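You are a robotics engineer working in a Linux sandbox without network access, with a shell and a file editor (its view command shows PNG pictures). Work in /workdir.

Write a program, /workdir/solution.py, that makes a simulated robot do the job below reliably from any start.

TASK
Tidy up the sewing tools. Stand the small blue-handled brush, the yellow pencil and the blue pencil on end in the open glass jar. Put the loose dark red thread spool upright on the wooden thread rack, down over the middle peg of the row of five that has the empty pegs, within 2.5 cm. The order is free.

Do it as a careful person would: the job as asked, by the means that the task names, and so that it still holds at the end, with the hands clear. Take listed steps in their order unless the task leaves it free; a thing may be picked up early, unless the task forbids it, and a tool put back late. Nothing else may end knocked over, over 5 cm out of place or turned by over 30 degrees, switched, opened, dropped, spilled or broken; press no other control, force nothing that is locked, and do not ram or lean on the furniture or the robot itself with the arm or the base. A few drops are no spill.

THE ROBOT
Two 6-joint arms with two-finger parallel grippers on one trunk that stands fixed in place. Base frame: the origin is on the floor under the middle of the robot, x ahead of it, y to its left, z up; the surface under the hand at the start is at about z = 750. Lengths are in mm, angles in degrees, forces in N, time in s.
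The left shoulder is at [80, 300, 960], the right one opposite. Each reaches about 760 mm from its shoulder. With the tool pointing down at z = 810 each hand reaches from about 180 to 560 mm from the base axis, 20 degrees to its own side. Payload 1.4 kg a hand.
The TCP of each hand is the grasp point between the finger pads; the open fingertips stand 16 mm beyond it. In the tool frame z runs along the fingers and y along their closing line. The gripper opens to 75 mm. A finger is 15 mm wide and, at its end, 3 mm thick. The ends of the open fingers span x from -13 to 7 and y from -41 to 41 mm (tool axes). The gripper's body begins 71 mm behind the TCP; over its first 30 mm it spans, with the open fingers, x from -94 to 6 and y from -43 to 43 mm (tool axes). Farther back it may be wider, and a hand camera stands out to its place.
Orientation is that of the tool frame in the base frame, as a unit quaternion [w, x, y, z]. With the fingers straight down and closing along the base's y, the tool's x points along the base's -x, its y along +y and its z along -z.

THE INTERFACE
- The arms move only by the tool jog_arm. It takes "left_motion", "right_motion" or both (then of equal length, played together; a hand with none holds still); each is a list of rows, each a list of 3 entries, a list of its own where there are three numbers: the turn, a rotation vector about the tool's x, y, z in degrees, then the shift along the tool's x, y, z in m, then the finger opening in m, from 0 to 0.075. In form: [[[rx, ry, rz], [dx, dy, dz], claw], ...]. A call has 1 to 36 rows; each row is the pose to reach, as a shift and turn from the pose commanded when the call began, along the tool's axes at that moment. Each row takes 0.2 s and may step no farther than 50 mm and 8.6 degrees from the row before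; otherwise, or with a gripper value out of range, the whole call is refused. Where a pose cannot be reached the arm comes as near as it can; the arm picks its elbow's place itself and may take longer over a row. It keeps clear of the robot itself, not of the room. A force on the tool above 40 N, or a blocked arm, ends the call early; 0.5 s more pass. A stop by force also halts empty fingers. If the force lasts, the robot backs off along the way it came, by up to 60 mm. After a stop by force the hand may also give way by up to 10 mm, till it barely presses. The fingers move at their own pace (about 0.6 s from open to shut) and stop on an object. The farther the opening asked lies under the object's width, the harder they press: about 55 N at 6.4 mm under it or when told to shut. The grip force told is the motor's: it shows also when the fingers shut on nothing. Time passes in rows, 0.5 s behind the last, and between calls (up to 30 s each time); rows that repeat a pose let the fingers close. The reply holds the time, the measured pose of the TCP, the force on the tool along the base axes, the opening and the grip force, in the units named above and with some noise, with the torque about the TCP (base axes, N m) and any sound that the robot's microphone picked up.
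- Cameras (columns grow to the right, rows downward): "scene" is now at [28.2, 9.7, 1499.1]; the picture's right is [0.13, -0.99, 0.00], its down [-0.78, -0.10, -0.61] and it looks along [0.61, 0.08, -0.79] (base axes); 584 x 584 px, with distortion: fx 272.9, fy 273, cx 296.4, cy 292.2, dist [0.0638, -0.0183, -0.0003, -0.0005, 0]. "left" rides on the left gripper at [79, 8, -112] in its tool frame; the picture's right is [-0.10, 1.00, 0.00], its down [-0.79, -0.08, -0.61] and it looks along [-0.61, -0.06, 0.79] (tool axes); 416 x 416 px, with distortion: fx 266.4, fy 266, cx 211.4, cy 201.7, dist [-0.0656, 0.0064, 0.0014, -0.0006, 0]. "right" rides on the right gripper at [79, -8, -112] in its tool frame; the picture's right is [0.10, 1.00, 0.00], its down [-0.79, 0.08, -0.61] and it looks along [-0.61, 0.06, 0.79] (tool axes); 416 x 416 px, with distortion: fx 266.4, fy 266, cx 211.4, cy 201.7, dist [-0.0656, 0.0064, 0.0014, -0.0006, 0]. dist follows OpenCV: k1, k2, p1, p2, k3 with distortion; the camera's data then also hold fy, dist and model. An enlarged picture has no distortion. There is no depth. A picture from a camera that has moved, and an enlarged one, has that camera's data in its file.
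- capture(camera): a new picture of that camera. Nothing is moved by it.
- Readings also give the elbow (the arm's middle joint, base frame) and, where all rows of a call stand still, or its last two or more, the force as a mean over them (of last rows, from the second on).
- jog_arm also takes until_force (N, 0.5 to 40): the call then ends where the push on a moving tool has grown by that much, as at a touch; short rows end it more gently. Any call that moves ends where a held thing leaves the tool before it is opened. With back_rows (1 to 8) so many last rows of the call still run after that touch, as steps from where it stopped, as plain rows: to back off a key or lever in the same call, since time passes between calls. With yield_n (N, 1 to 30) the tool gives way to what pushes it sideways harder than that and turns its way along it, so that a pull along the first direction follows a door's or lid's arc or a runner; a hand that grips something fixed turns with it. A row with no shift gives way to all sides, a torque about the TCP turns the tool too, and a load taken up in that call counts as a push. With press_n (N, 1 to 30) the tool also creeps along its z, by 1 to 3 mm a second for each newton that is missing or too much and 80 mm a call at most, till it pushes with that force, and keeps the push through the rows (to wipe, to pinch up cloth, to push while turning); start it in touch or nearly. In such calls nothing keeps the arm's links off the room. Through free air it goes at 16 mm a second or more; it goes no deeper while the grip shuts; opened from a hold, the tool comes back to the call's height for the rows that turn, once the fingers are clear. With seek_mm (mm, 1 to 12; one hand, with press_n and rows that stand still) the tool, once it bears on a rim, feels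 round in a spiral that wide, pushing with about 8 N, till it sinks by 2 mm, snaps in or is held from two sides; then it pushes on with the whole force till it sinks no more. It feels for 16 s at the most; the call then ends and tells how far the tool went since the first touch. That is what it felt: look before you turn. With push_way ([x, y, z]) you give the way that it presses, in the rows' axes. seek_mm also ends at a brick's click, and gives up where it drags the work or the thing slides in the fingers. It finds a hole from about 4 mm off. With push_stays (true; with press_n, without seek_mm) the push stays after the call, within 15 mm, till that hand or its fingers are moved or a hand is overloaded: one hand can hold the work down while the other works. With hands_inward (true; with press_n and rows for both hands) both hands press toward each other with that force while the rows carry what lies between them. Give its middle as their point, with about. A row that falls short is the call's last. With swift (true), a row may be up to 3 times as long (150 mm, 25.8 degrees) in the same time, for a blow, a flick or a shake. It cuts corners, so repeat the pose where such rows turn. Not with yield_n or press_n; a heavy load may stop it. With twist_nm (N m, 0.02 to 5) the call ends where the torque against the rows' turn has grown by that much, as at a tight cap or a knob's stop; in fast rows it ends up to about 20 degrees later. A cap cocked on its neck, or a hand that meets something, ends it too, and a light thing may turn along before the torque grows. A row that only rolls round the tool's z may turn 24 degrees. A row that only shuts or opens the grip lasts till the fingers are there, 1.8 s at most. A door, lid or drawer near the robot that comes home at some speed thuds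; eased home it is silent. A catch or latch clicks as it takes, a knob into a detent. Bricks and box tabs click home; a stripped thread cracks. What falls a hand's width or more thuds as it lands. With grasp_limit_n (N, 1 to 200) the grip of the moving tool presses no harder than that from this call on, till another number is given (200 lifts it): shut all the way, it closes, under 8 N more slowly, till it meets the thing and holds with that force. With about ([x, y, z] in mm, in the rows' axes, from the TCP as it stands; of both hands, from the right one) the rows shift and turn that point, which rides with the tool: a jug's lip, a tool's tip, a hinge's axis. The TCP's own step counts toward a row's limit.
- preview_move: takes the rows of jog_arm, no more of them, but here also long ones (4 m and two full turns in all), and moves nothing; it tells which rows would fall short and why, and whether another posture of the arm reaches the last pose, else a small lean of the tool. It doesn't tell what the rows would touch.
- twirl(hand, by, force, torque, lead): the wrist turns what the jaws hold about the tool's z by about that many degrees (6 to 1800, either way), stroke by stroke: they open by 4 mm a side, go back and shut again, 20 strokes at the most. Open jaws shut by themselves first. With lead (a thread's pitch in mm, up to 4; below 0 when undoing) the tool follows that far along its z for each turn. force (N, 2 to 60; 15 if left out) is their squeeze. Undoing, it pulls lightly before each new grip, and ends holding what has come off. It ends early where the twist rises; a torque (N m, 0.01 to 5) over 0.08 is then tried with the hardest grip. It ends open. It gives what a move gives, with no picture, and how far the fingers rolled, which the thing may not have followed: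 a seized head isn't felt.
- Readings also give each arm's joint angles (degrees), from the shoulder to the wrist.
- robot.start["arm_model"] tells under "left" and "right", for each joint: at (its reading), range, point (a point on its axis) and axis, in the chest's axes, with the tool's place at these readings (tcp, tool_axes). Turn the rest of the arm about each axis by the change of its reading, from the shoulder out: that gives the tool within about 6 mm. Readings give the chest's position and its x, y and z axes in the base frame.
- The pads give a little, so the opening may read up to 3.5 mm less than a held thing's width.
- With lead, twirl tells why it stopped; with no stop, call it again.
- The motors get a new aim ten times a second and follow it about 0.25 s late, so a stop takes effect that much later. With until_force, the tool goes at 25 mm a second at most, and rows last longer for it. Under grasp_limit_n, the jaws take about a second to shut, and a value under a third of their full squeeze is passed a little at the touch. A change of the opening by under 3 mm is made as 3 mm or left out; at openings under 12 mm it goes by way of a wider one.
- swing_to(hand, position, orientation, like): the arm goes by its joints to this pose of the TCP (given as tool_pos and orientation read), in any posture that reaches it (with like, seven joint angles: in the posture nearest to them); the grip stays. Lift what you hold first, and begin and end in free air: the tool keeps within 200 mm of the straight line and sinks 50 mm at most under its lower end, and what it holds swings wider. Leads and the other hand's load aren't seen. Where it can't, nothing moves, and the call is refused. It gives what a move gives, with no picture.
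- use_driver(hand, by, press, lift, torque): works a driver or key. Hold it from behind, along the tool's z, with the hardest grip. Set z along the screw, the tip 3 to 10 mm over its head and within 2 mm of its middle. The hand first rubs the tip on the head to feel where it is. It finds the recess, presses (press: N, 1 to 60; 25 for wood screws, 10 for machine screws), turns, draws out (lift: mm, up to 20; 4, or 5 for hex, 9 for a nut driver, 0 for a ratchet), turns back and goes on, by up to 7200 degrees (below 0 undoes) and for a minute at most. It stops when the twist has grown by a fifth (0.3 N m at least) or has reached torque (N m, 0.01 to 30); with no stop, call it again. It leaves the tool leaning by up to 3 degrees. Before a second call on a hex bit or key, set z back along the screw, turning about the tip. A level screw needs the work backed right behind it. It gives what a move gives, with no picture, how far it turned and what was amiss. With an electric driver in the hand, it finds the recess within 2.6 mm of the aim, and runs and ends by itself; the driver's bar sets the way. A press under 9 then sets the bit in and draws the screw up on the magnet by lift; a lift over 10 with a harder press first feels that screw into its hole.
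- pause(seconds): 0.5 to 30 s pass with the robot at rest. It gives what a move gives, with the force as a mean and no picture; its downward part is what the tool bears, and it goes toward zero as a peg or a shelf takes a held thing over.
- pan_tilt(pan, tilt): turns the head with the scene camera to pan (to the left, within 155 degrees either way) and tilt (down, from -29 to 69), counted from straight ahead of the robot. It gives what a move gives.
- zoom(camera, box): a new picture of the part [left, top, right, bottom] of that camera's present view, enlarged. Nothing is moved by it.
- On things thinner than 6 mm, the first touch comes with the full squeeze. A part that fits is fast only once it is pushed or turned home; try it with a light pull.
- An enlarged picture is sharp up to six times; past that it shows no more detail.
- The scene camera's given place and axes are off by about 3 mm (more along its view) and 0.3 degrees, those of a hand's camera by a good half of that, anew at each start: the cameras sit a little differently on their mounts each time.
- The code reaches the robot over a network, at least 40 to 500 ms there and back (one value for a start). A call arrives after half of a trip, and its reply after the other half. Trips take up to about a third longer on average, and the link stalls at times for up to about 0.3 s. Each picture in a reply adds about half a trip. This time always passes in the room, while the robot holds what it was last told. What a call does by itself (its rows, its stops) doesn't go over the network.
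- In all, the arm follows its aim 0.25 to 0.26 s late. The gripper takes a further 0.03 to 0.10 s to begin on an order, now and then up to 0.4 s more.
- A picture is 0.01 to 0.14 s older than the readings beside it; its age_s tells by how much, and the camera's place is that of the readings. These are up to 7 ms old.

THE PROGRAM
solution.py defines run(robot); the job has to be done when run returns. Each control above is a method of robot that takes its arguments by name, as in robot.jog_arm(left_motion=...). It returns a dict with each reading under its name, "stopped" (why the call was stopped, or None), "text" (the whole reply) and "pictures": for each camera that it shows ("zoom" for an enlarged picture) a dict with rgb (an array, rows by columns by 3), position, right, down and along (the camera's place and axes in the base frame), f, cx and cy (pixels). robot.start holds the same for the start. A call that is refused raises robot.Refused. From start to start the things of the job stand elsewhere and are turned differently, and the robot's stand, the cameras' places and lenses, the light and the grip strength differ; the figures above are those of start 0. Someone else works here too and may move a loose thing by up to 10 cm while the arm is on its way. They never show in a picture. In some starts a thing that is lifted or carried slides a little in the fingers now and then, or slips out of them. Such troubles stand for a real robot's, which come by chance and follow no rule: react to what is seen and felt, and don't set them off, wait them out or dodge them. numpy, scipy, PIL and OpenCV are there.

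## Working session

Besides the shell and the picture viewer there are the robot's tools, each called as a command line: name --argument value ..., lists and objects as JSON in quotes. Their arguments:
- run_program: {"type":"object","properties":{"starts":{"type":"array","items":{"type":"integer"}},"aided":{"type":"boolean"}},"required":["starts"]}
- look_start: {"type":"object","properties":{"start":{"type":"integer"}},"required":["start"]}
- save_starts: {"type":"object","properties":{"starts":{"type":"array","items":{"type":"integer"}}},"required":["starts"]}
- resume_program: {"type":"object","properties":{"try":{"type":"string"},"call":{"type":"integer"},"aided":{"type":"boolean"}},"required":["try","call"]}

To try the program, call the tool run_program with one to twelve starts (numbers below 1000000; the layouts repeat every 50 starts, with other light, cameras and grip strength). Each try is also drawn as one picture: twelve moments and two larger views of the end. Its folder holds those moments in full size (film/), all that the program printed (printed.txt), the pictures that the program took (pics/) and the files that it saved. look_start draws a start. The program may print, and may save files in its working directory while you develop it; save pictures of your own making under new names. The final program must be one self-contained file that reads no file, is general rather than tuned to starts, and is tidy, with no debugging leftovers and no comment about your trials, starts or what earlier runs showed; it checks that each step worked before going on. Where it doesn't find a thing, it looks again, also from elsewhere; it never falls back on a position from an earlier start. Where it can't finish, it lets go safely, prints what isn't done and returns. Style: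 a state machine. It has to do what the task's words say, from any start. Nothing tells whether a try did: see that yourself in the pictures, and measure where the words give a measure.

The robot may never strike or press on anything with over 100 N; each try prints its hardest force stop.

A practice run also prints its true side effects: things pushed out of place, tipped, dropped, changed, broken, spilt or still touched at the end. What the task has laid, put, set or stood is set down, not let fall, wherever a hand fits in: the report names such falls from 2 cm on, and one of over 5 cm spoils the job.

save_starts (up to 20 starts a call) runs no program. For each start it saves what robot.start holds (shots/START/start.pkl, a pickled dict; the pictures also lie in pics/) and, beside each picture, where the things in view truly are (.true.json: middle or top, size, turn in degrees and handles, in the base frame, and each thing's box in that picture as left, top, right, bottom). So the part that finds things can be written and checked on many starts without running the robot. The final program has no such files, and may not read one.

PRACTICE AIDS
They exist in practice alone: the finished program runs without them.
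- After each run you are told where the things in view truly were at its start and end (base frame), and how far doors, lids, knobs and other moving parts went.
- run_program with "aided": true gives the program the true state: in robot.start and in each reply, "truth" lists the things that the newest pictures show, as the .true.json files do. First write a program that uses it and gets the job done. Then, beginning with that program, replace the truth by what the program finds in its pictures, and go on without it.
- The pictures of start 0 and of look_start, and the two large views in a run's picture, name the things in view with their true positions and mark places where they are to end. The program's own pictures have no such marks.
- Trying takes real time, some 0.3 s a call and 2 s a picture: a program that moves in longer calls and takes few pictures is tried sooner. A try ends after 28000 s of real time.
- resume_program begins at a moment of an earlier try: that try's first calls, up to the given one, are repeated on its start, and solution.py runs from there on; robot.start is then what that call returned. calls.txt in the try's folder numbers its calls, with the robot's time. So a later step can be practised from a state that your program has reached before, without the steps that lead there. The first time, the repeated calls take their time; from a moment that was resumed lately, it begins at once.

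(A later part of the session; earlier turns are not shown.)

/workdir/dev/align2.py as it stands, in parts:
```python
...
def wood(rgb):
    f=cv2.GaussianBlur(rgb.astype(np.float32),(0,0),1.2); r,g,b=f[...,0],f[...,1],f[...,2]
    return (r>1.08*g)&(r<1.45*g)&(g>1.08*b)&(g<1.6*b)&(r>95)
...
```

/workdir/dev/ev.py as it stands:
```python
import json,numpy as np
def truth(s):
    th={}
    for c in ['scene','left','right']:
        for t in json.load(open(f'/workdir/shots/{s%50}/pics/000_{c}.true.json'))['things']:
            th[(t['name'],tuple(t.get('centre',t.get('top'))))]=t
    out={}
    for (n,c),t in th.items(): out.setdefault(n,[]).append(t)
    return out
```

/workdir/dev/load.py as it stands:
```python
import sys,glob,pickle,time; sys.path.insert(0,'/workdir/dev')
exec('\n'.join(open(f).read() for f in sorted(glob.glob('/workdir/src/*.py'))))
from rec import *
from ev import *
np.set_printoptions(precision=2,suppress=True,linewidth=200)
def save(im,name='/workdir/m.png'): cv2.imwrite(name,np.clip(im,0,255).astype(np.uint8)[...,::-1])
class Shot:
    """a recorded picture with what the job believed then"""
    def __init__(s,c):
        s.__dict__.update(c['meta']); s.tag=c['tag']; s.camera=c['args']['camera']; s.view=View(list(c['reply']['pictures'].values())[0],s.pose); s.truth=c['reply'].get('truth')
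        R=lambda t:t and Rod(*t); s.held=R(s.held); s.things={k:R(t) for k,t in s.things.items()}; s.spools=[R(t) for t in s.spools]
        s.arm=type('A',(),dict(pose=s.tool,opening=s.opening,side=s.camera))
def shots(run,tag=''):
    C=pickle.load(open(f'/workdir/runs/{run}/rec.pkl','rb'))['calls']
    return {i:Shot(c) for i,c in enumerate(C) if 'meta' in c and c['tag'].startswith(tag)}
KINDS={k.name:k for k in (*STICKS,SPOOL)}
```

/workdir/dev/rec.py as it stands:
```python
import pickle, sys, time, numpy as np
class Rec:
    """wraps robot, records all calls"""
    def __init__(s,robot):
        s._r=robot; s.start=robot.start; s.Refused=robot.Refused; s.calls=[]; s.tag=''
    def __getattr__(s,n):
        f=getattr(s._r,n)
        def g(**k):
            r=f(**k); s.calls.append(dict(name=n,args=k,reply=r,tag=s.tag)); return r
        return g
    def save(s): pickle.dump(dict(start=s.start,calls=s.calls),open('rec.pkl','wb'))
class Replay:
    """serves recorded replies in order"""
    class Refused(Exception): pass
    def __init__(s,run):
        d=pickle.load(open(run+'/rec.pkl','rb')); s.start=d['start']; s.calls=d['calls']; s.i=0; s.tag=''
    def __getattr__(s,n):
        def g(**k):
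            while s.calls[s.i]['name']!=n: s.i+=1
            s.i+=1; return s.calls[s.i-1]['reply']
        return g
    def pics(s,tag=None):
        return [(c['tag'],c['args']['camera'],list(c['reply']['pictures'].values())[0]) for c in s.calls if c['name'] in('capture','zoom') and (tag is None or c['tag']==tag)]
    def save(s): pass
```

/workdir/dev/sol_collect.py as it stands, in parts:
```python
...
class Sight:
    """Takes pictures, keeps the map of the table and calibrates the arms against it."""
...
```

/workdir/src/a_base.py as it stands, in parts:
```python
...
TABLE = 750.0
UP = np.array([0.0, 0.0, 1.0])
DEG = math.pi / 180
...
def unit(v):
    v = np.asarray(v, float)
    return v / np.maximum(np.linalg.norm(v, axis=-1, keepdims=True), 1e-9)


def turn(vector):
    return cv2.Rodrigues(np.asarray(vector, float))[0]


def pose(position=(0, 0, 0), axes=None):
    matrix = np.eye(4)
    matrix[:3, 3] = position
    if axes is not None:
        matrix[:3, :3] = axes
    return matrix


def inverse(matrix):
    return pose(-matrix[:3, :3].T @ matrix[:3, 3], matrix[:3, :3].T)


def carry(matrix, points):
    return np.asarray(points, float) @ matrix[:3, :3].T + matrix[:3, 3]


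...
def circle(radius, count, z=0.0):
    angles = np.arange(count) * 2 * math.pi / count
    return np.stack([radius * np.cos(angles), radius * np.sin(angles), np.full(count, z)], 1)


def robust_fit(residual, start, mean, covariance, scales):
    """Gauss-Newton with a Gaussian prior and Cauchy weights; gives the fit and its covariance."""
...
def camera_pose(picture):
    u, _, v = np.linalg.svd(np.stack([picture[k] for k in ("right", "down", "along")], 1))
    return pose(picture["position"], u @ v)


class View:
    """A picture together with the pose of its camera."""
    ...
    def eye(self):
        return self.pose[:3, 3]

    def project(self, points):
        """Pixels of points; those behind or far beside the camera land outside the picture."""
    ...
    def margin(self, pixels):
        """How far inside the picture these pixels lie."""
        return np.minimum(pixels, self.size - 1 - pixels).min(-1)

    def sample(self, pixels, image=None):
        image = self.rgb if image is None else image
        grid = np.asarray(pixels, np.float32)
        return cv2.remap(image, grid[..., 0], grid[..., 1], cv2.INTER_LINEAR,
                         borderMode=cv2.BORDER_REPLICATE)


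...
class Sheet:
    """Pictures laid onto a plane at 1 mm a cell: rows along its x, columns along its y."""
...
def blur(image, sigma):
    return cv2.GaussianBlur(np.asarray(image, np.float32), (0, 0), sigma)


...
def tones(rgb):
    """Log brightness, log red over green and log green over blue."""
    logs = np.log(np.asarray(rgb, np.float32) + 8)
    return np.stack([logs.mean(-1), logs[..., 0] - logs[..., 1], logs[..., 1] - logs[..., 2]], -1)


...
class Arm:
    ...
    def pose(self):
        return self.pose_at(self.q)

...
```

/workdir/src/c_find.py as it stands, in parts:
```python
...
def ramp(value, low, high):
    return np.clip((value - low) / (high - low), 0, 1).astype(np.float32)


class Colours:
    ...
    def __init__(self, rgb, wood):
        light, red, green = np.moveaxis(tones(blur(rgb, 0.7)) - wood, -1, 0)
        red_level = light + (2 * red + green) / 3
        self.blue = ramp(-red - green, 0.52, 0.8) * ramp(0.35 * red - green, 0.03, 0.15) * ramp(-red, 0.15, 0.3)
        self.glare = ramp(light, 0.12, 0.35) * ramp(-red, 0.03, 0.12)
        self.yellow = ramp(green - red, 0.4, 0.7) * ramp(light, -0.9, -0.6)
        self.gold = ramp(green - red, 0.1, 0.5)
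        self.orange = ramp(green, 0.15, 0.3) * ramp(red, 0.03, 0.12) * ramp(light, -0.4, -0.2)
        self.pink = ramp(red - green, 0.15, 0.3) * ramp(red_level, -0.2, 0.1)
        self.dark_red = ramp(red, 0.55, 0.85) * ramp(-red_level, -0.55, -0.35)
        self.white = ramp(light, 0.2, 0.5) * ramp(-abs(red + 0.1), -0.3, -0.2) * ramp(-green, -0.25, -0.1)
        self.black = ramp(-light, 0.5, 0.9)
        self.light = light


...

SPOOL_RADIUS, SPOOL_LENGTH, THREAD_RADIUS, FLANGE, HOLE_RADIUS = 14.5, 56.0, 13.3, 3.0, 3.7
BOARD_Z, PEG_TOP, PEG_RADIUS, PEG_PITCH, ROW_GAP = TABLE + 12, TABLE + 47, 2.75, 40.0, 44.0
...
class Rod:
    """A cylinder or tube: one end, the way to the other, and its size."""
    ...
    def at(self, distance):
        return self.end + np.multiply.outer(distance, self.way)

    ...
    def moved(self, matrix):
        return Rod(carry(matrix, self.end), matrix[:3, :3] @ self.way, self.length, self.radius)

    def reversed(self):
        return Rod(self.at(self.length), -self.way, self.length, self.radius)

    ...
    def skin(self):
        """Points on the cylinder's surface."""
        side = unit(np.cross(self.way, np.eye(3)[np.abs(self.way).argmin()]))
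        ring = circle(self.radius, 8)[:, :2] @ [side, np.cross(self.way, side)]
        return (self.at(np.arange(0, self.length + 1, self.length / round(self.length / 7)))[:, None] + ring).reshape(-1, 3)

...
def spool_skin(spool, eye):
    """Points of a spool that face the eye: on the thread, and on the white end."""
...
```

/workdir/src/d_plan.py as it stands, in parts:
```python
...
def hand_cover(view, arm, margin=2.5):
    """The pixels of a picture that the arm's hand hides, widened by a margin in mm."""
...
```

View /workdir/m.png

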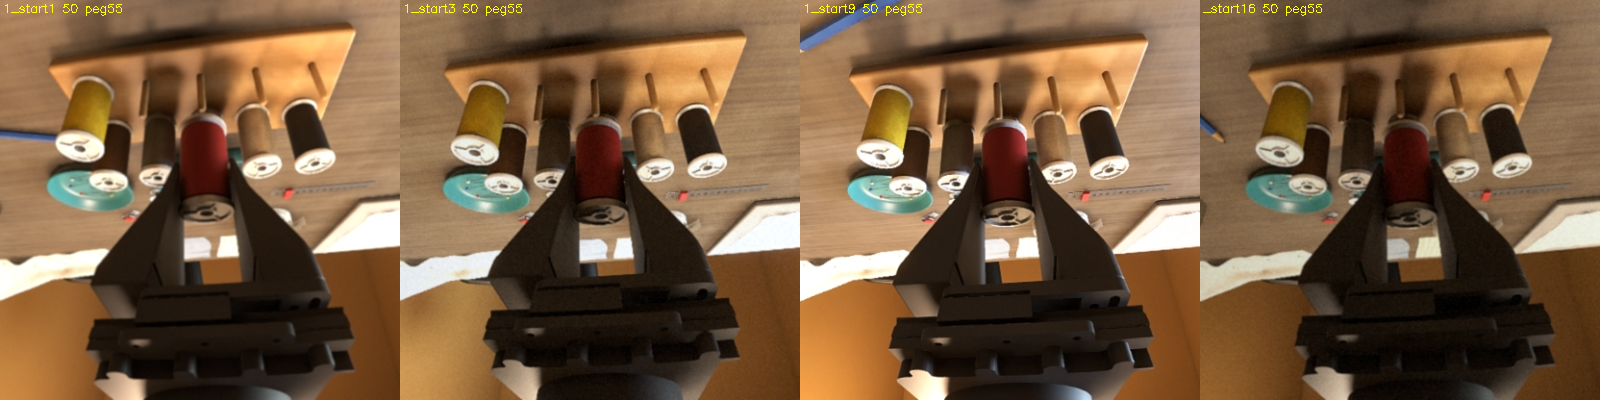

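```bash
cd /workdir && cat >> src/c_find.py <<'E'


def arc(middle, way, radius, eye, near):
    """Points along the near or far half of a circle, and the ways in which it runs there."""
    side = unit(np.cross(way, eye - middle))
    front = np.cross(side, way) * (1 if near else -1)
    angles = np.linspace(-1.15, 1.15, 13)[:, None]
    return (middle + radius * (np.cos(angles) * front + np.sin(angles) * side),
            np.cos(angles) * side - np.sin(angles) * front)


def thread_outline(spool, eye):
    """The border of a spool's thread as the eye sees it: points, their ways and an inner point."""
    if (eye - spool.middle) @ spool.way < 0:
        spool = spool.reversed()
    pieces = [arc(spool.at(FLANGE), spool.way, THREAD_RADIUS, eye, True),
              arc(spool.at(SPOOL_LENGTH - FLANGE), spool.way, SPOOL_RADIUS, eye, True)]
    side = unit(np.cross(spool.way, eye - spool.middle))
    front = np.cross(side, spool.way)
    sine = THREAD_RADIUS / ((eye - spool.middle) @ front)
    for sign in (-1, 1):
        line = spool.at(np.linspace(6, 44, 13)) + THREAD_RADIUS * (sine * front + sign * math.sqrt(1 - sine ** 2) * side)
        pieces.append((line, np.tile(spool.way, (len(line), 1))))
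    points, ways = (np.vstack(column) for column in zip(*pieces))
    return points, ways, np.tile(spool.middle + THREAD_RADIUS * front, (len(points), 1))


def tops_outline(tops, eye):
    """The borders of the white ends of standing spools: points, their ways and inner points."""
    pieces = [(*arc(top - UP * FLANGE * near, UP, SPOOL_RADIUS, eye, near), np.tile(top, (13, 1)))
              for top in tops for near in (False, True)]
    return tuple(np.vstack(column) for column in zip(*pieces))


def fit_outline(view, image, hidden, outline, start, spread, step):
    """Fit x so that outline(x) runs where the image falls off outward by about step.

    Gives x and the share of the visible outline that lies on such an edge.
    """
    x, agreeing = np.array(start, float), 0.0
    for reach in (9.0, 5.0, 3.0, 2.0):
        points, ways, inner = outline(x)
        pixels = view.project(points)
        normals = unit(view.project(points + ways) - pixels) @ [[0, 1], [-1, 0]]
        normals *= np.sign(((pixels - view.project(inner)) * normals).sum(1, keepdims=True))
        offsets = np.arange(-reach - 1, reach + 1.01, 0.25)
        probes = pixels[:, None] + offsets[:, None] * normals[:, None]
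        profile = view.sample(probes, image)
        fall = np.maximum(profile[:, :-8] - profile[:, 8:], 0)
        crest = np.maximum(fall - 0.75 * fall.max(1, keepdims=True), 0) + 1e-9
        crest *= abs(offsets[4:-4] - offsets[4:-4][fall.argmax(1), None]) <= 1.5
        edges = pixels + normals * (crest @ offsets[4:-4] / crest.sum(1))[:, None]
        visible = (view.sample(probes, hidden).max(1) == 0) & (view.margin(pixels) > reach)
        used = visible & (fall.max(1) > step / 3)
        if used.sum() < 15:
            return x, 0.0

        def residual(trial):
            return ((view.project(outline(trial)[0]) - edges) * normals).sum(1)[used]

        x, _ = robust_fit(residual, x, np.zeros(len(x)), np.diag(np.square(spread)), (reach / 2, reach / 4, 0.5))
        agreeing = (abs(residual(x)) < 1).sum() / visible.sum()
    return x, agreeing
E
cat > /tmp/t.py <<'E'
exec(open('/workdir/dev/load.py').read())
ims=[]
for s in(1,3,9,16):
    C=pickle.load(open(f'/workdir/runs/011_start{s}/rec.pkl','rb'))['calls']; sh=shots(f'011_start{s}','confirm')[42]
    z=View(C[43]['reply']['pictures']['zoom'],sh.pose@inverse(camera_pose(sh.view.picture))@camera_pose(C[43]['reply']['pictures']['zoom']))
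    rod=sh.things['spool']; w=sh.wood['left']; t=tones(blur(sh.view.rgb,.7))-w
    th,fa=spool_skin(rod,z.eye); print(s,w,'thread',np.percentile(sh.view.sample(sh.view.project(th)[None],t)[0],[20,50,80],0).T.ravel(),'face',np.percentile(sh.view.sample(sh.view.project(fa)[None],t)[0],[20,50,80],0).T.ravel())
    im=z.rgb.copy(); k=2; im=cv2.resize(im,None,fx=k,fy=k,interpolation=cv2.INTER_CUBIC)
    red=blur(tones(z.rgb)[...,1],1.5); none=np.zeros(red.shape,np.uint8)
    def ol(x):
        r=rod.moved(pose(x[:3])); a=thread_outline(r,z.eye); return a
    x,ag=fit_outline(z,red,none,ol,np.zeros(3),[4,4,4],.1); print(x,ag)
    r=rod.moved(pose(x))
    for p in z.project(np.vstack([ol(x)[0],tops_outline([r.at(56)],z.eye)[0],arc(r.end,UP,14.5,z.eye,True)[0],r.at(56)+circle(3.7,10)])): cv2.circle(im,tuple(np.rint((p+.5)*k-.5).astype(int)),2,(0,255,0),-1)
    ims.append(im[:,200:-200])
save(np.hstack(ims),'/workdir/m2.png')
E
python3 /tmp/t.py
```

```text
Traceback (most recent call last):
  File "/tmp/t.py", line 4, in <module>
    C=pickle.load(open(f'/workdir/runs/011_start{s}/rec.pkl','rb'))['calls']; sh=shots(f'011_start{s}','confirm')[42]
                                                                                 ~~~~~~~~~~~~~~~~~~~~~~~~~~~~~~~~^^^^
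KeyError: 42
```

```bash
cd /workdir && sed -i "s/,'confirm')\[42\]/)[42]/" /tmp/t.py && python3 /tmp/t.py
```

```text
1 [4.82 0.24 0.27] thread [-1.6  -1.05 -0.62  0.07  0.81  0.98 -0.12  0.    0.15] face [ 0.07  0.37  0.45 -0.14 -0.11 -0.08 -0.17 -0.12 -0.09]
[ 3.17  1.69 -2.87] 0.40384615384615385
3 [4.83 0.22 0.28] thread [-1.62 -1.2  -0.71  0.23  0.86  1.01 -0.06  0.03  0.13] face [ 0.19  0.28  0.33 -0.13 -0.11 -0.09 -0.17 -0.14 -0.11]
[ 1.29  0.14 -0.52] 0.7307692307692307
9 [4.99 0.2  0.23] thread [-1.51 -0.99 -0.54  0.35  0.82  0.94 -0.17  0.07  0.17] face [ 0.26  0.48  0.55 -0.2  -0.17 -0.13 -0.22 -0.17 -0.12]
[ 1.51 -0.24  0.87] 0.7115384615384616
16 [4.67 0.22 0.28] thread [-1.58 -1.28 -0.65  0.35  0.89  1.03 -0.04  0.04  0.08] face [ 0.2   0.32  0.39 -0.1  -0.09 -0.08 -0.13 -0.12 -0.09]
[ 0.97  0.11 -0.15] 0.7307692307692307
```

View /workdir/m2.png

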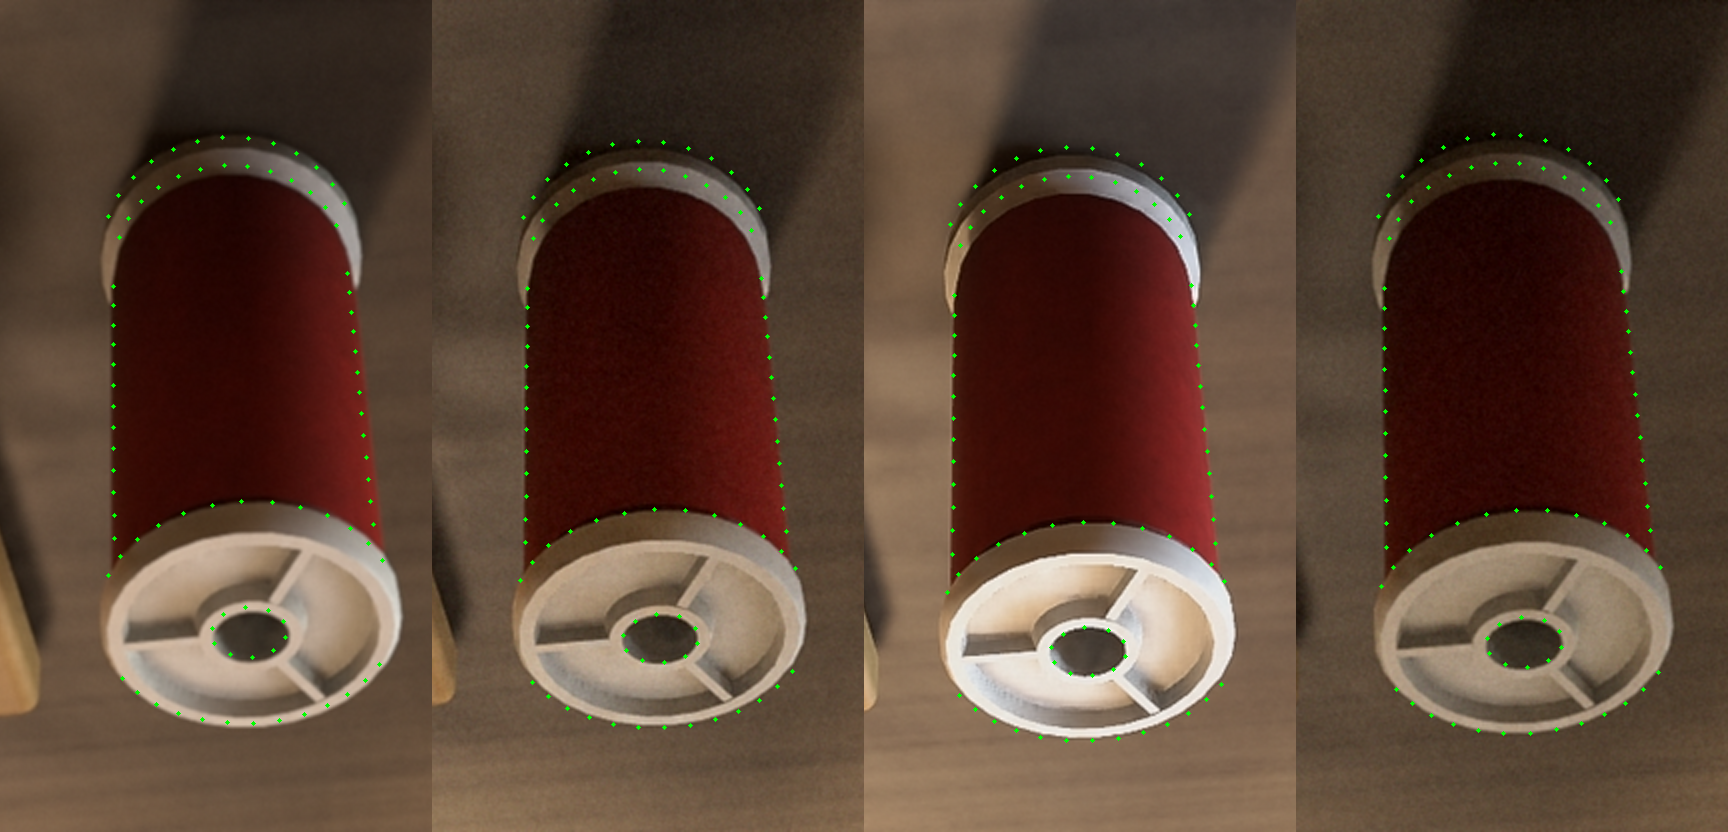

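```bash
cd /workdir && cat > /tmp/t.py <<'E'
exec(open('/workdir/dev/load.py').read())
G=globals()
for s in(1,3,9,16):
    C=pickle.load(open(f'/workdir/runs/011_start{s}/rec.pkl','rb'))['calls']; sh=shots(f'011_start{s}')[42]
    z=View(C[43]['reply']['pictures']['zoom'],sh.pose@inverse(camera_pose(sh.view.picture))@camera_pose(C[43]['reply']['pictures']['zoom']))
    rod=sh.things['spool']; T=tones(blur(z.rgb,1.)); none=np.zeros(T.shape[:2],np.uint8)
    # colour-gradient independent of polarity: use redness for thread, brightness for far top arc
    x=np.array([1.3,.1,-.3,0,0,0]) if s!=1 else np.array([1.3,1.9,-1,0,0,0])
    def setc(x): G['SPOOL_LENGTH']=55+x[3]; G['FLANGE']=3.5+x[4]; G['THREAD_RADIUS']=13.2+x[5]; return Rod(rod.end+x[:3],UP,G['SPOOL_LENGTH'],14.5)
    redness=(z.rgb[...,0]-1.6*z.rgb[...,1])/(z.rgb[...,0]+15); redness=blur(redness,1.)
    for it in range(4):
        r=setc(x); E=[]
        def outs(x):
            r=setc(x); a=thread_outline(r,z.eye); b=arc(r.at(r.length),UP,14.5,z.eye,False); c=arc(r.at(r.length),UP,14.5,z.eye,True); m=np.tile(r.at(r.length),(13,1))
            return [a,(*b,m),(*c,m)]
        for (p,w,inn),im in zip(outs(x),(redness,T[...,0],T[...,0])):
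            px=z.project(p); n=unit(z.project(p+w)-px)@[[0,1],[-1,0]]; n*=np.sign(((px-z.project(inn))*n).sum(1,keepdims=True))
            o=np.arange(-9,9,.25); pr=z.sample(px[:,None]+o[:,None]*n[:,None],np.ascontiguousarray(im)); f=pr[:,:-8]-pr[:,8:]; E.append((px+n*o[4:-4][f.argmax(1)][:,None],n))
        res=lambda x:np.concatenate([((z.project(p)-e)*n).sum(1) for (p,_,_),(e,n) in zip(outs(x),E)])
        x,cov=robust_fit(res,x,np.zeros(6),np.eye(6)*25,(3,2,1))
    print(s,x[:3],'L,F,R',x[3:]+[55,3.5,13.2],'rms',np.median(abs(res(x))))
# exposure between scene zooms
S=shots('011_start1','look'); V=[s.view for s in S.values()][:8]; M=[Sheet([v],pose(UP*TABLE),Sight.MAP_ROWS,Sight.MAP_COLUMNS) for v in V]
for i,j in itertools.combinations(range(8),2):
    b=M[i].seen&M[j].seen
    if b.sum()>20000: print(i,j,np.median((tones(M[i].rgb)-tones(M[j].rgb))[b],0),end='; ')
E
python3 /tmp/t.py
```

```text
1 [-7.37  2.61 15.56] L,F,R [45.7   0.41 12.53] rms 0.7346447684611266
3 [-5.49  0.68 13.65] L,F,R [46.04  0.42 12.62] rms 0.5261742444075689
9 [-5.69  0.27 15.55] L,F,R [45.71  0.3  12.58] rms 0.4948104344891001
16 [-6.77  0.39 15.11] L,F,R [45.98  0.44 12.52] rms 0.637478893315824
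0 1 [-0. -0. -0.]; 0 4 [0. 0. 0.]; 1 2 [-0. -0.  0.]; 1 5 [ 0.  0. -0.]; 2 3 [ 0. -0.  0.]; 2 6 [ 0. -0. -0.]; 3 7 [ 0. -0.  0.]; 4 5 [-0.  0.  0.]; 5 6 [ 0. -0. -0.]; 6 7 [-0. -0. -0.]; 
```

```bash
cd /workdir && sed -i 's/return \[a,(\*b,m),(\*c,m)\]/return [a,(*b,m)]/; s/np.eye(6)\*25/np.diag([25,25,25,.01,25,25])/; s/55+x\[3\]/56+x[3]/; s/\[55,3.5/[56,3.5/; s/np.arange(-9,9,.25)/np.arange(-16,16,.25)/; /^# exposure/,$d' /tmp/t.py && python3 /tmp/t.py
```

```text
1 [ 4.43  1.93 -3.18] L,F,R [55.99  4.13 13.86] rms 0.23029471976127566
3 [ 6.28 -0.3  -4.57] L,F,R [55.99  3.95 13.92] rms 0.24614198316197383
9 [ 6.87 -0.63 -3.53] L,F,R [55.99  3.87 13.96] rms 0.26337533550593945
16 [ 4.94 -0.08 -3.12] L,F,R [55.99  3.96 13.84] rms 0.2726584358798441
```

```bash
cd /workdir && cat > /tmp/t.py <<'E'
exec(open('/workdir/dev/load.py').read())
G=globals(); FLANGE=4.0
ims=[]
for s in(1,3,9,16):
    out=[]
    for i,sh in shots(f'011_start{s}','peg').items():
        v=sh.view; T=sh.truth; T=T['things'] if isinstance(T,dict) else T
        peg=np.array([t for t in T if t['name']=='free thread peg'][0]['top']); sp=min([t for t in T if t['name']=='thread spool'],key=lambda t:np.linalg.norm((t['centre']-peg)[:2]))
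        held=sh.held.moved(sh.tool); cover=hand_cover(v,sh.arm); hid=cover.copy(); cv2.fillConvexPoly(hid,cv2.convexHull(np.rint(v.project(held.skin())).astype(np.int32)),1)
        tops=np.array([[44,40*k,56] for k in range(-2,3)]+[[0,-80,56]],float)
        white=blur(np.log(v.rgb.min(-1)+30),.6)
        fr=lambda x:sh.rack@pose(x[:3],turn(UP*x[3]))
        def ol(x): G['SPOOL_RADIUS']=14.5+x[4]; return tops_outline(carry(fr(x),tops),v.eye)
        x,ag=fit_outline(v,white,hid,ol,np.zeros(5),[4,4,3,.02,1],.3); G['SPOOL_RADIUS']=14.5
        rel=carry(inverse(fr(x)),held.middle); out.append(np.r_[x[:3],x[3]/DEG,x[4],ag,rel-(sp['centre']-peg),carry(inverse(sh.rack),held.middle)-(sp['centre']-peg)])
    print(s,'mean',np.mean(out,0),'\n   sd ',np.std(out,0))
    im=cv2.resize(v.rgb,None,fx=3,fy=3,interpolation=cv2.INTER_CUBIC)
    for p in v.project(ol(x)[0]): cv2.circle(im,tuple(np.rint((p+.5)*3-.5).astype(int)),1,(0,255,0),-1)
    ims.append(im[250:720,100:1150])
save(np.vstack(ims[:3]))
E
python3 /tmp/t.py
```

```text
1 mean [-0.49  1.43  1.47  0.18 -0.16  0.92 -0.88 -0.16 -0.18 -1.37  1.27  1.29] 
   sd  [0.33 0.55 0.19 0.07 0.03 0.02 0.32 0.39 0.22 0.45 0.78 0.27]
3 mean [ 2.67 -1.02 -0.53  0.   -0.46  0.97 -1.93 -0.79 -0.38  0.74 -1.81 -0.91] 
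   sd  [0.22 0.42 0.11 0.04 0.02 0.01 0.33 0.29 0.23 0.37 0.49 0.26]
9 mean [ 1.67 -2.19  1.03  0.12 -0.55  0.97 -1.76 -1.47 -0.53 -0.09 -3.67  0.49] 
   sd  [0.41 0.92 0.31 0.1  0.02 0.01 0.23 0.3  0.39 0.39 0.97 0.47]
16 mean [ 2.04 -1.95  0.28 -0.08 -0.35  0.95 -0.6  -0.46 -1.43  1.45 -2.4  -1.15] 
   sd  [0.28 0.54 0.21 0.06 0.02 0.01 0.3  0.45 0.16 0.47 0.71 0.32]
```

View /workdir/m.png

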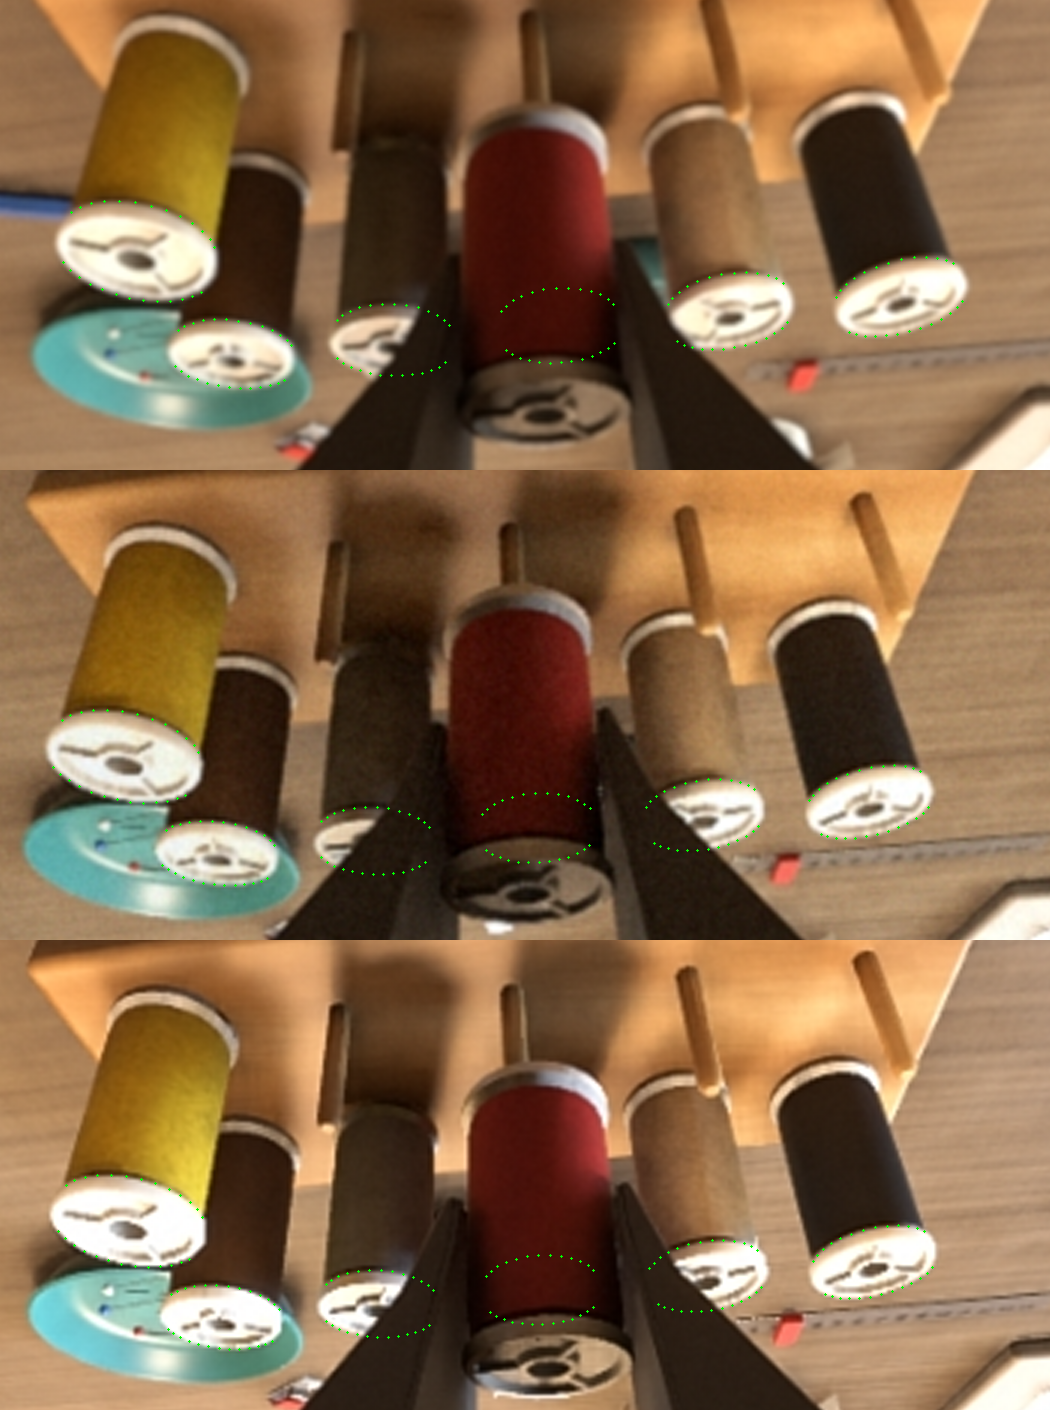

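```bash
cd /workdir && python3 - <<'E'
s=open('src/c_find.py').read()
s=s.replace("SPOOL_RADIUS, SPOOL_LENGTH, THREAD_RADIUS, FLANGE, HOLE_RADIUS = 14.5, 56.0, 13.3, 3.0, 3.7","SPOOL_RADIUS, SPOOL_LENGTH, THREAD_RADIUS, FLANGE = 14.1, 56.0, 13.4, 4.0")
s=s.replace('''        self.dark_red = ramp(red, 0.55, 0.85) * ramp(-red_level, -0.55, -0.35)
        self.white = ramp(light, 0.2, 0.5) * ramp(-abs(red + 0.1), -0.3, -0.2) * ramp(-green, -0.25, -0.1)
''','''        self.dark_red = ramp(red, 0.45, 0.7) * ramp(-red_level, -0.55, -0.35)
        self.white = ramp(light, 0.1, 0.35) * ramp(-abs(red + 0.12), -0.3, -0.2) * ramp(-green, -0.1, 0.0)
''')
s+='''

def fit_rack(view, hidden, rack, spools):
    """The rack's frame made exact by the white ends of the spools on it, or None."""
    tops = carry(inverse(rack), [spool.at(spool.length) for spool in spools])
    tops[:, :2] = np.rint(tops[:, :2] / [ROW_GAP, PEG_PITCH]) * [ROW_GAP, PEG_PITCH]

    def frame(x):
        return rack @ pose(x[:3], turn(UP * x[3]))

    white = blur(np.log(view.rgb.min(-1) + 30), 0.6)
    x, agreeing = fit_outline(view, white, hidden, lambda x: tops_outline(carry(frame(x), tops), view.eye),
                              np.zeros(4), [4, 4, 3, DEG], 0.3)
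    return frame(x) if agreeing > 0.6 else None


def fit_held_spool(view, tool, held):
    """The spool in the tool frame, made exact by the outline of its thread, or None."""
    def moved(x):
        return held.moved(pose(x[:3], turn([x[4], x[3], 0])))

    def outline(x):
        return thread_outline(moved(x).moved(tool), view.eye)

    def contrast(x):
        points, _, inner = outline(x)
        pixels, inner = view.project(points), view.project(inner)
        inward = 4 * unit(inner - pixels)
        return np.mean(view.sample([pixels + inward], red) - view.sample([pixels - inward], red))

    rgb = blur(view.rgb, 0.8)
    red = np.clip((rgb[..., 0] - rgb[..., 1]) / (rgb[..., 0] + 12), 0.2, 0.6)
    slides = itertools.product(range(-9, 10, 3), [0], range(-9, 10, 3), np.arange(-24, 25, 6) * DEG, [0])
    start = max(slides, key=lambda x: contrast(x) - 0.002 * math.hypot(x[0], x[2], 40 * x[3]))
    x, agreeing = fit_outline(view, red, np.zeros_like(red), outline, start, [3, 3, 3, 5 * DEG, DEG], 0.25)
    return moved(x) if agreeing > 0.6 else None
'''
open('src/c_find.py','w').write(s)
E
cat > dev/t_peg.py <<'E'
exec(open('/workdir/dev/load.py').read())
ims=[]
for a in sys.argv[1:]: exec(a)
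for s in(1,3,9,16):
    out=[]
    for i,sh in shots(f'011_start{s}','peg').items():
        v=sh.view; T=sh.truth; T=T['things'] if isinstance(T,dict) else T
        peg=np.array([t for t in T if t['name']=='free thread peg'][0]['top']); sp=min([t for t in T if t['name']=='thread spool'],key=lambda t:np.linalg.norm((t['centre']-peg)[:2]))
        t=time.time(); h=fit_held_spool(v,sh.tool,sh.held); t=time.time()-t
        if h is None: print('none'); continue
        held=h.moved(sh.tool); hid=hand_cover(v,sh.arm); cv2.fillConvexPoly(hid,cv2.convexHull(np.rint(v.project(held.skin())).astype(np.int32)),1)
        rk=fit_rack(v,hid,sh.rack,sh.spools)
        out.append(np.r_[h.end-sh.held.end,held.way[:2]/DEG,sp['tilt'],carry(inverse(rk),held.middle)-(sp['centre']-peg),t])
    print(s,'mean',np.mean(out,0),'\n   sd ',np.std(out,0))
    im=cv2.resize(v.rgb,None,fx=5,fy=5,interpolation=cv2.INTER_CUBIC)
    for p in v.project(thread_outline(held,v.eye)[0]): cv2.circle(im,tuple(np.rint((p+.5)*5-.5).astype(int)),2,(0,255,0),-1)
    ims.append(im[550:1250,870:1270]*1.3)
save(np.hstack(ims))
E
python3 dev/t_peg.py
```

```text
1 mean [-2.97  0.19  1.28 -1.78 -0.21  0.11  1.64 -0.13 -0.31  0.17] 
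   sd  [0.29 0.19 0.64 0.42 0.14 0.31 0.65 0.43 0.49 0.02]
3 mean [-3.41  0.45  0.87 -1.49 -0.36  0.44  0.51 -0.43  0.25  0.21] 
   sd  [0.18 0.19 0.31 0.24 0.09 0.5  0.52 0.24 0.34 0.02]
9 mean [-3.79  1.19  1.34 -0.97 -0.23  0.44  1.42 -0.32 -0.09  0.21] 
   sd  [0.16 0.15 0.27 0.24 0.18 0.5  0.37 0.26 0.4  0.01]
16 mean [-3.04  0.34  0.62 -1.   -0.29  0.11  1.95 -0.21 -0.79  0.21] 
   sd  [0.17 0.13 0.34 0.27 0.16 0.31 0.48 0.38 0.26 0.02]
```

View /workdir/m.png

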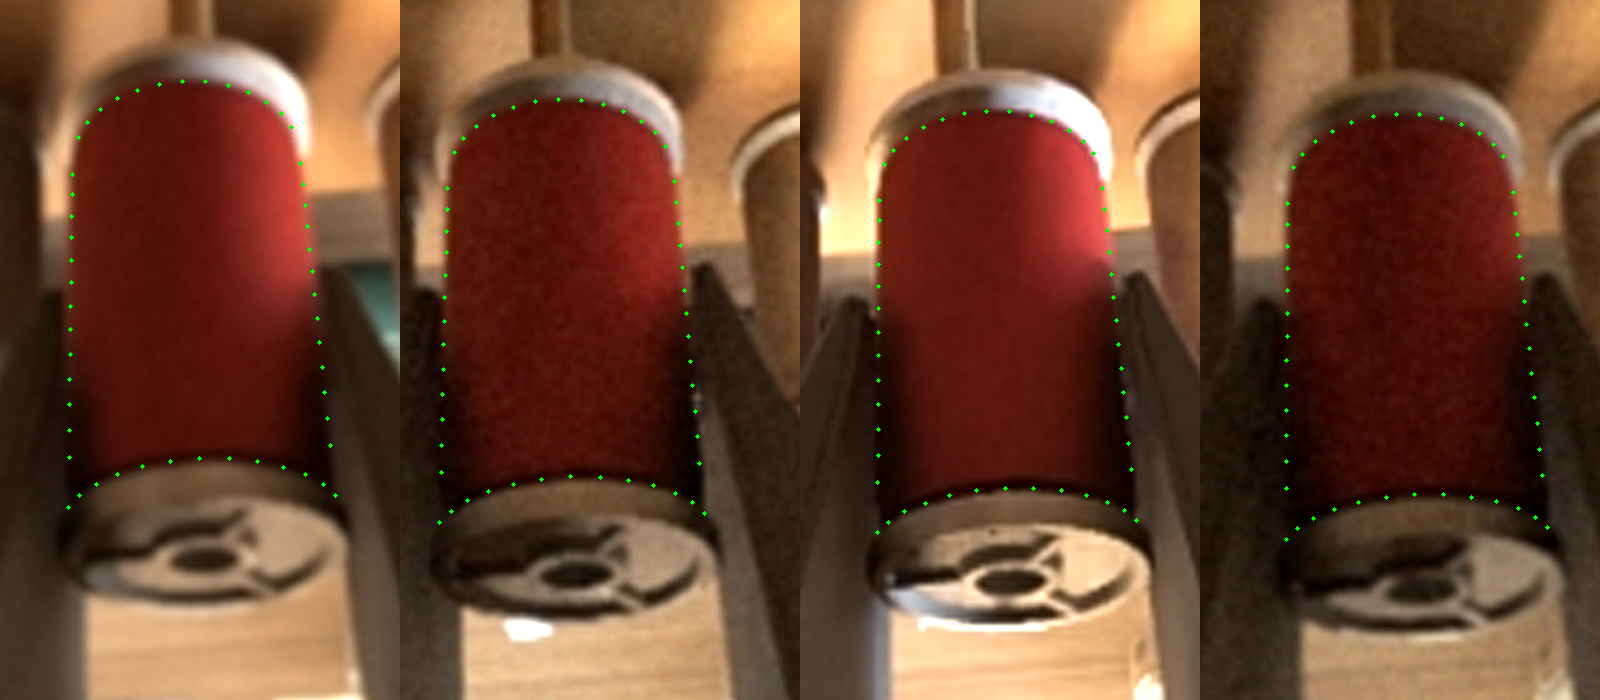

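```bash
cd /workdir && for a in "FLANGE=4.4;THREAD_RADIUS=13.2" "FLANGE=4.6;THREAD_RADIUS=13.2" "FLANGE=4.5;THREAD_RADIUS=13.0" "FLANGE=4;THREAD_RADIUS=13.2;SPOOL_LENGTH=55"; do echo $a; python3 dev/t_peg.py "$a" | grep mean; done
```

```text
FLANGE=4.4;THREAD_RADIUS=13.2
1 mean [-1.93  0.23  0.25 -0.92 -0.21  0.11  0.43  0.01  0.19  0.22] 
3 mean [-2.34  0.56 -0.12 -0.59 -0.42  0.44 -0.82 -0.26  0.74  0.2 ] 
9 mean [-2.62  1.27  0.07 -0.19 -0.26  0.44 -0.21 -0.15  0.6   0.2 ] 
16 mean [-1.9   0.4  -0.49 -0.12 -0.3   0.11  0.53 -0.07 -0.25  0.18] 
FLANGE=4.6;THREAD_RADIUS=13.2
1 mean [-1.63  0.26  0.12 -0.39 -0.25  0.11  0.18  0.07  0.19  0.21] 
3 mean [-2.03  0.58 -0.26 -0.05 -0.45  0.44 -1.13 -0.2   0.76  0.23] 
9 mean [-2.31  1.29 -0.04  0.39 -0.3   0.44 -0.49 -0.08  0.61  0.24] 
16 mean [-1.56  0.41 -0.63  0.45 -0.33  0.11  0.21 -0.02 -0.24  0.23] 
FLANGE=4.5;THREAD_RADIUS=13.0
1 mean [-1.26  0.26 -0.73 -0.88 -0.17  0.11 -0.66  0.09  0.81  0.23] 
3 mean [-1.66  0.64 -1.13 -0.58 -0.41  0.44 -1.97 -0.16  1.39  0.23] 
9 mean [-1.9   1.32 -1.02 -0.23 -0.23  0.44 -1.46 -0.05  1.31  0.23] 
16 mean [-1.24  0.42 -1.43 -0.11 -0.23  0.11 -0.56  0.    0.34  0.23] 
FLANGE=4;THREAD_RADIUS=13.2;SPOOL_LENGTH=55
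1 mean [-1.99  0.24 -0.18 -0.58 -0.24  0.11  0.74 -0.09  0.63  0.23] 
3 mean [-2.42  0.57 -0.5  -0.21 -0.44  0.44 -0.32 -0.34  1.11  0.22] 
9 mean [-2.68  1.28 -0.38  0.15 -0.29  0.44  0.24 -0.25  1.02  0.22] 
16 mean [-1.98  0.4  -0.86  0.27 -0.32  0.11  1.   -0.16  0.12  0.23] 
```

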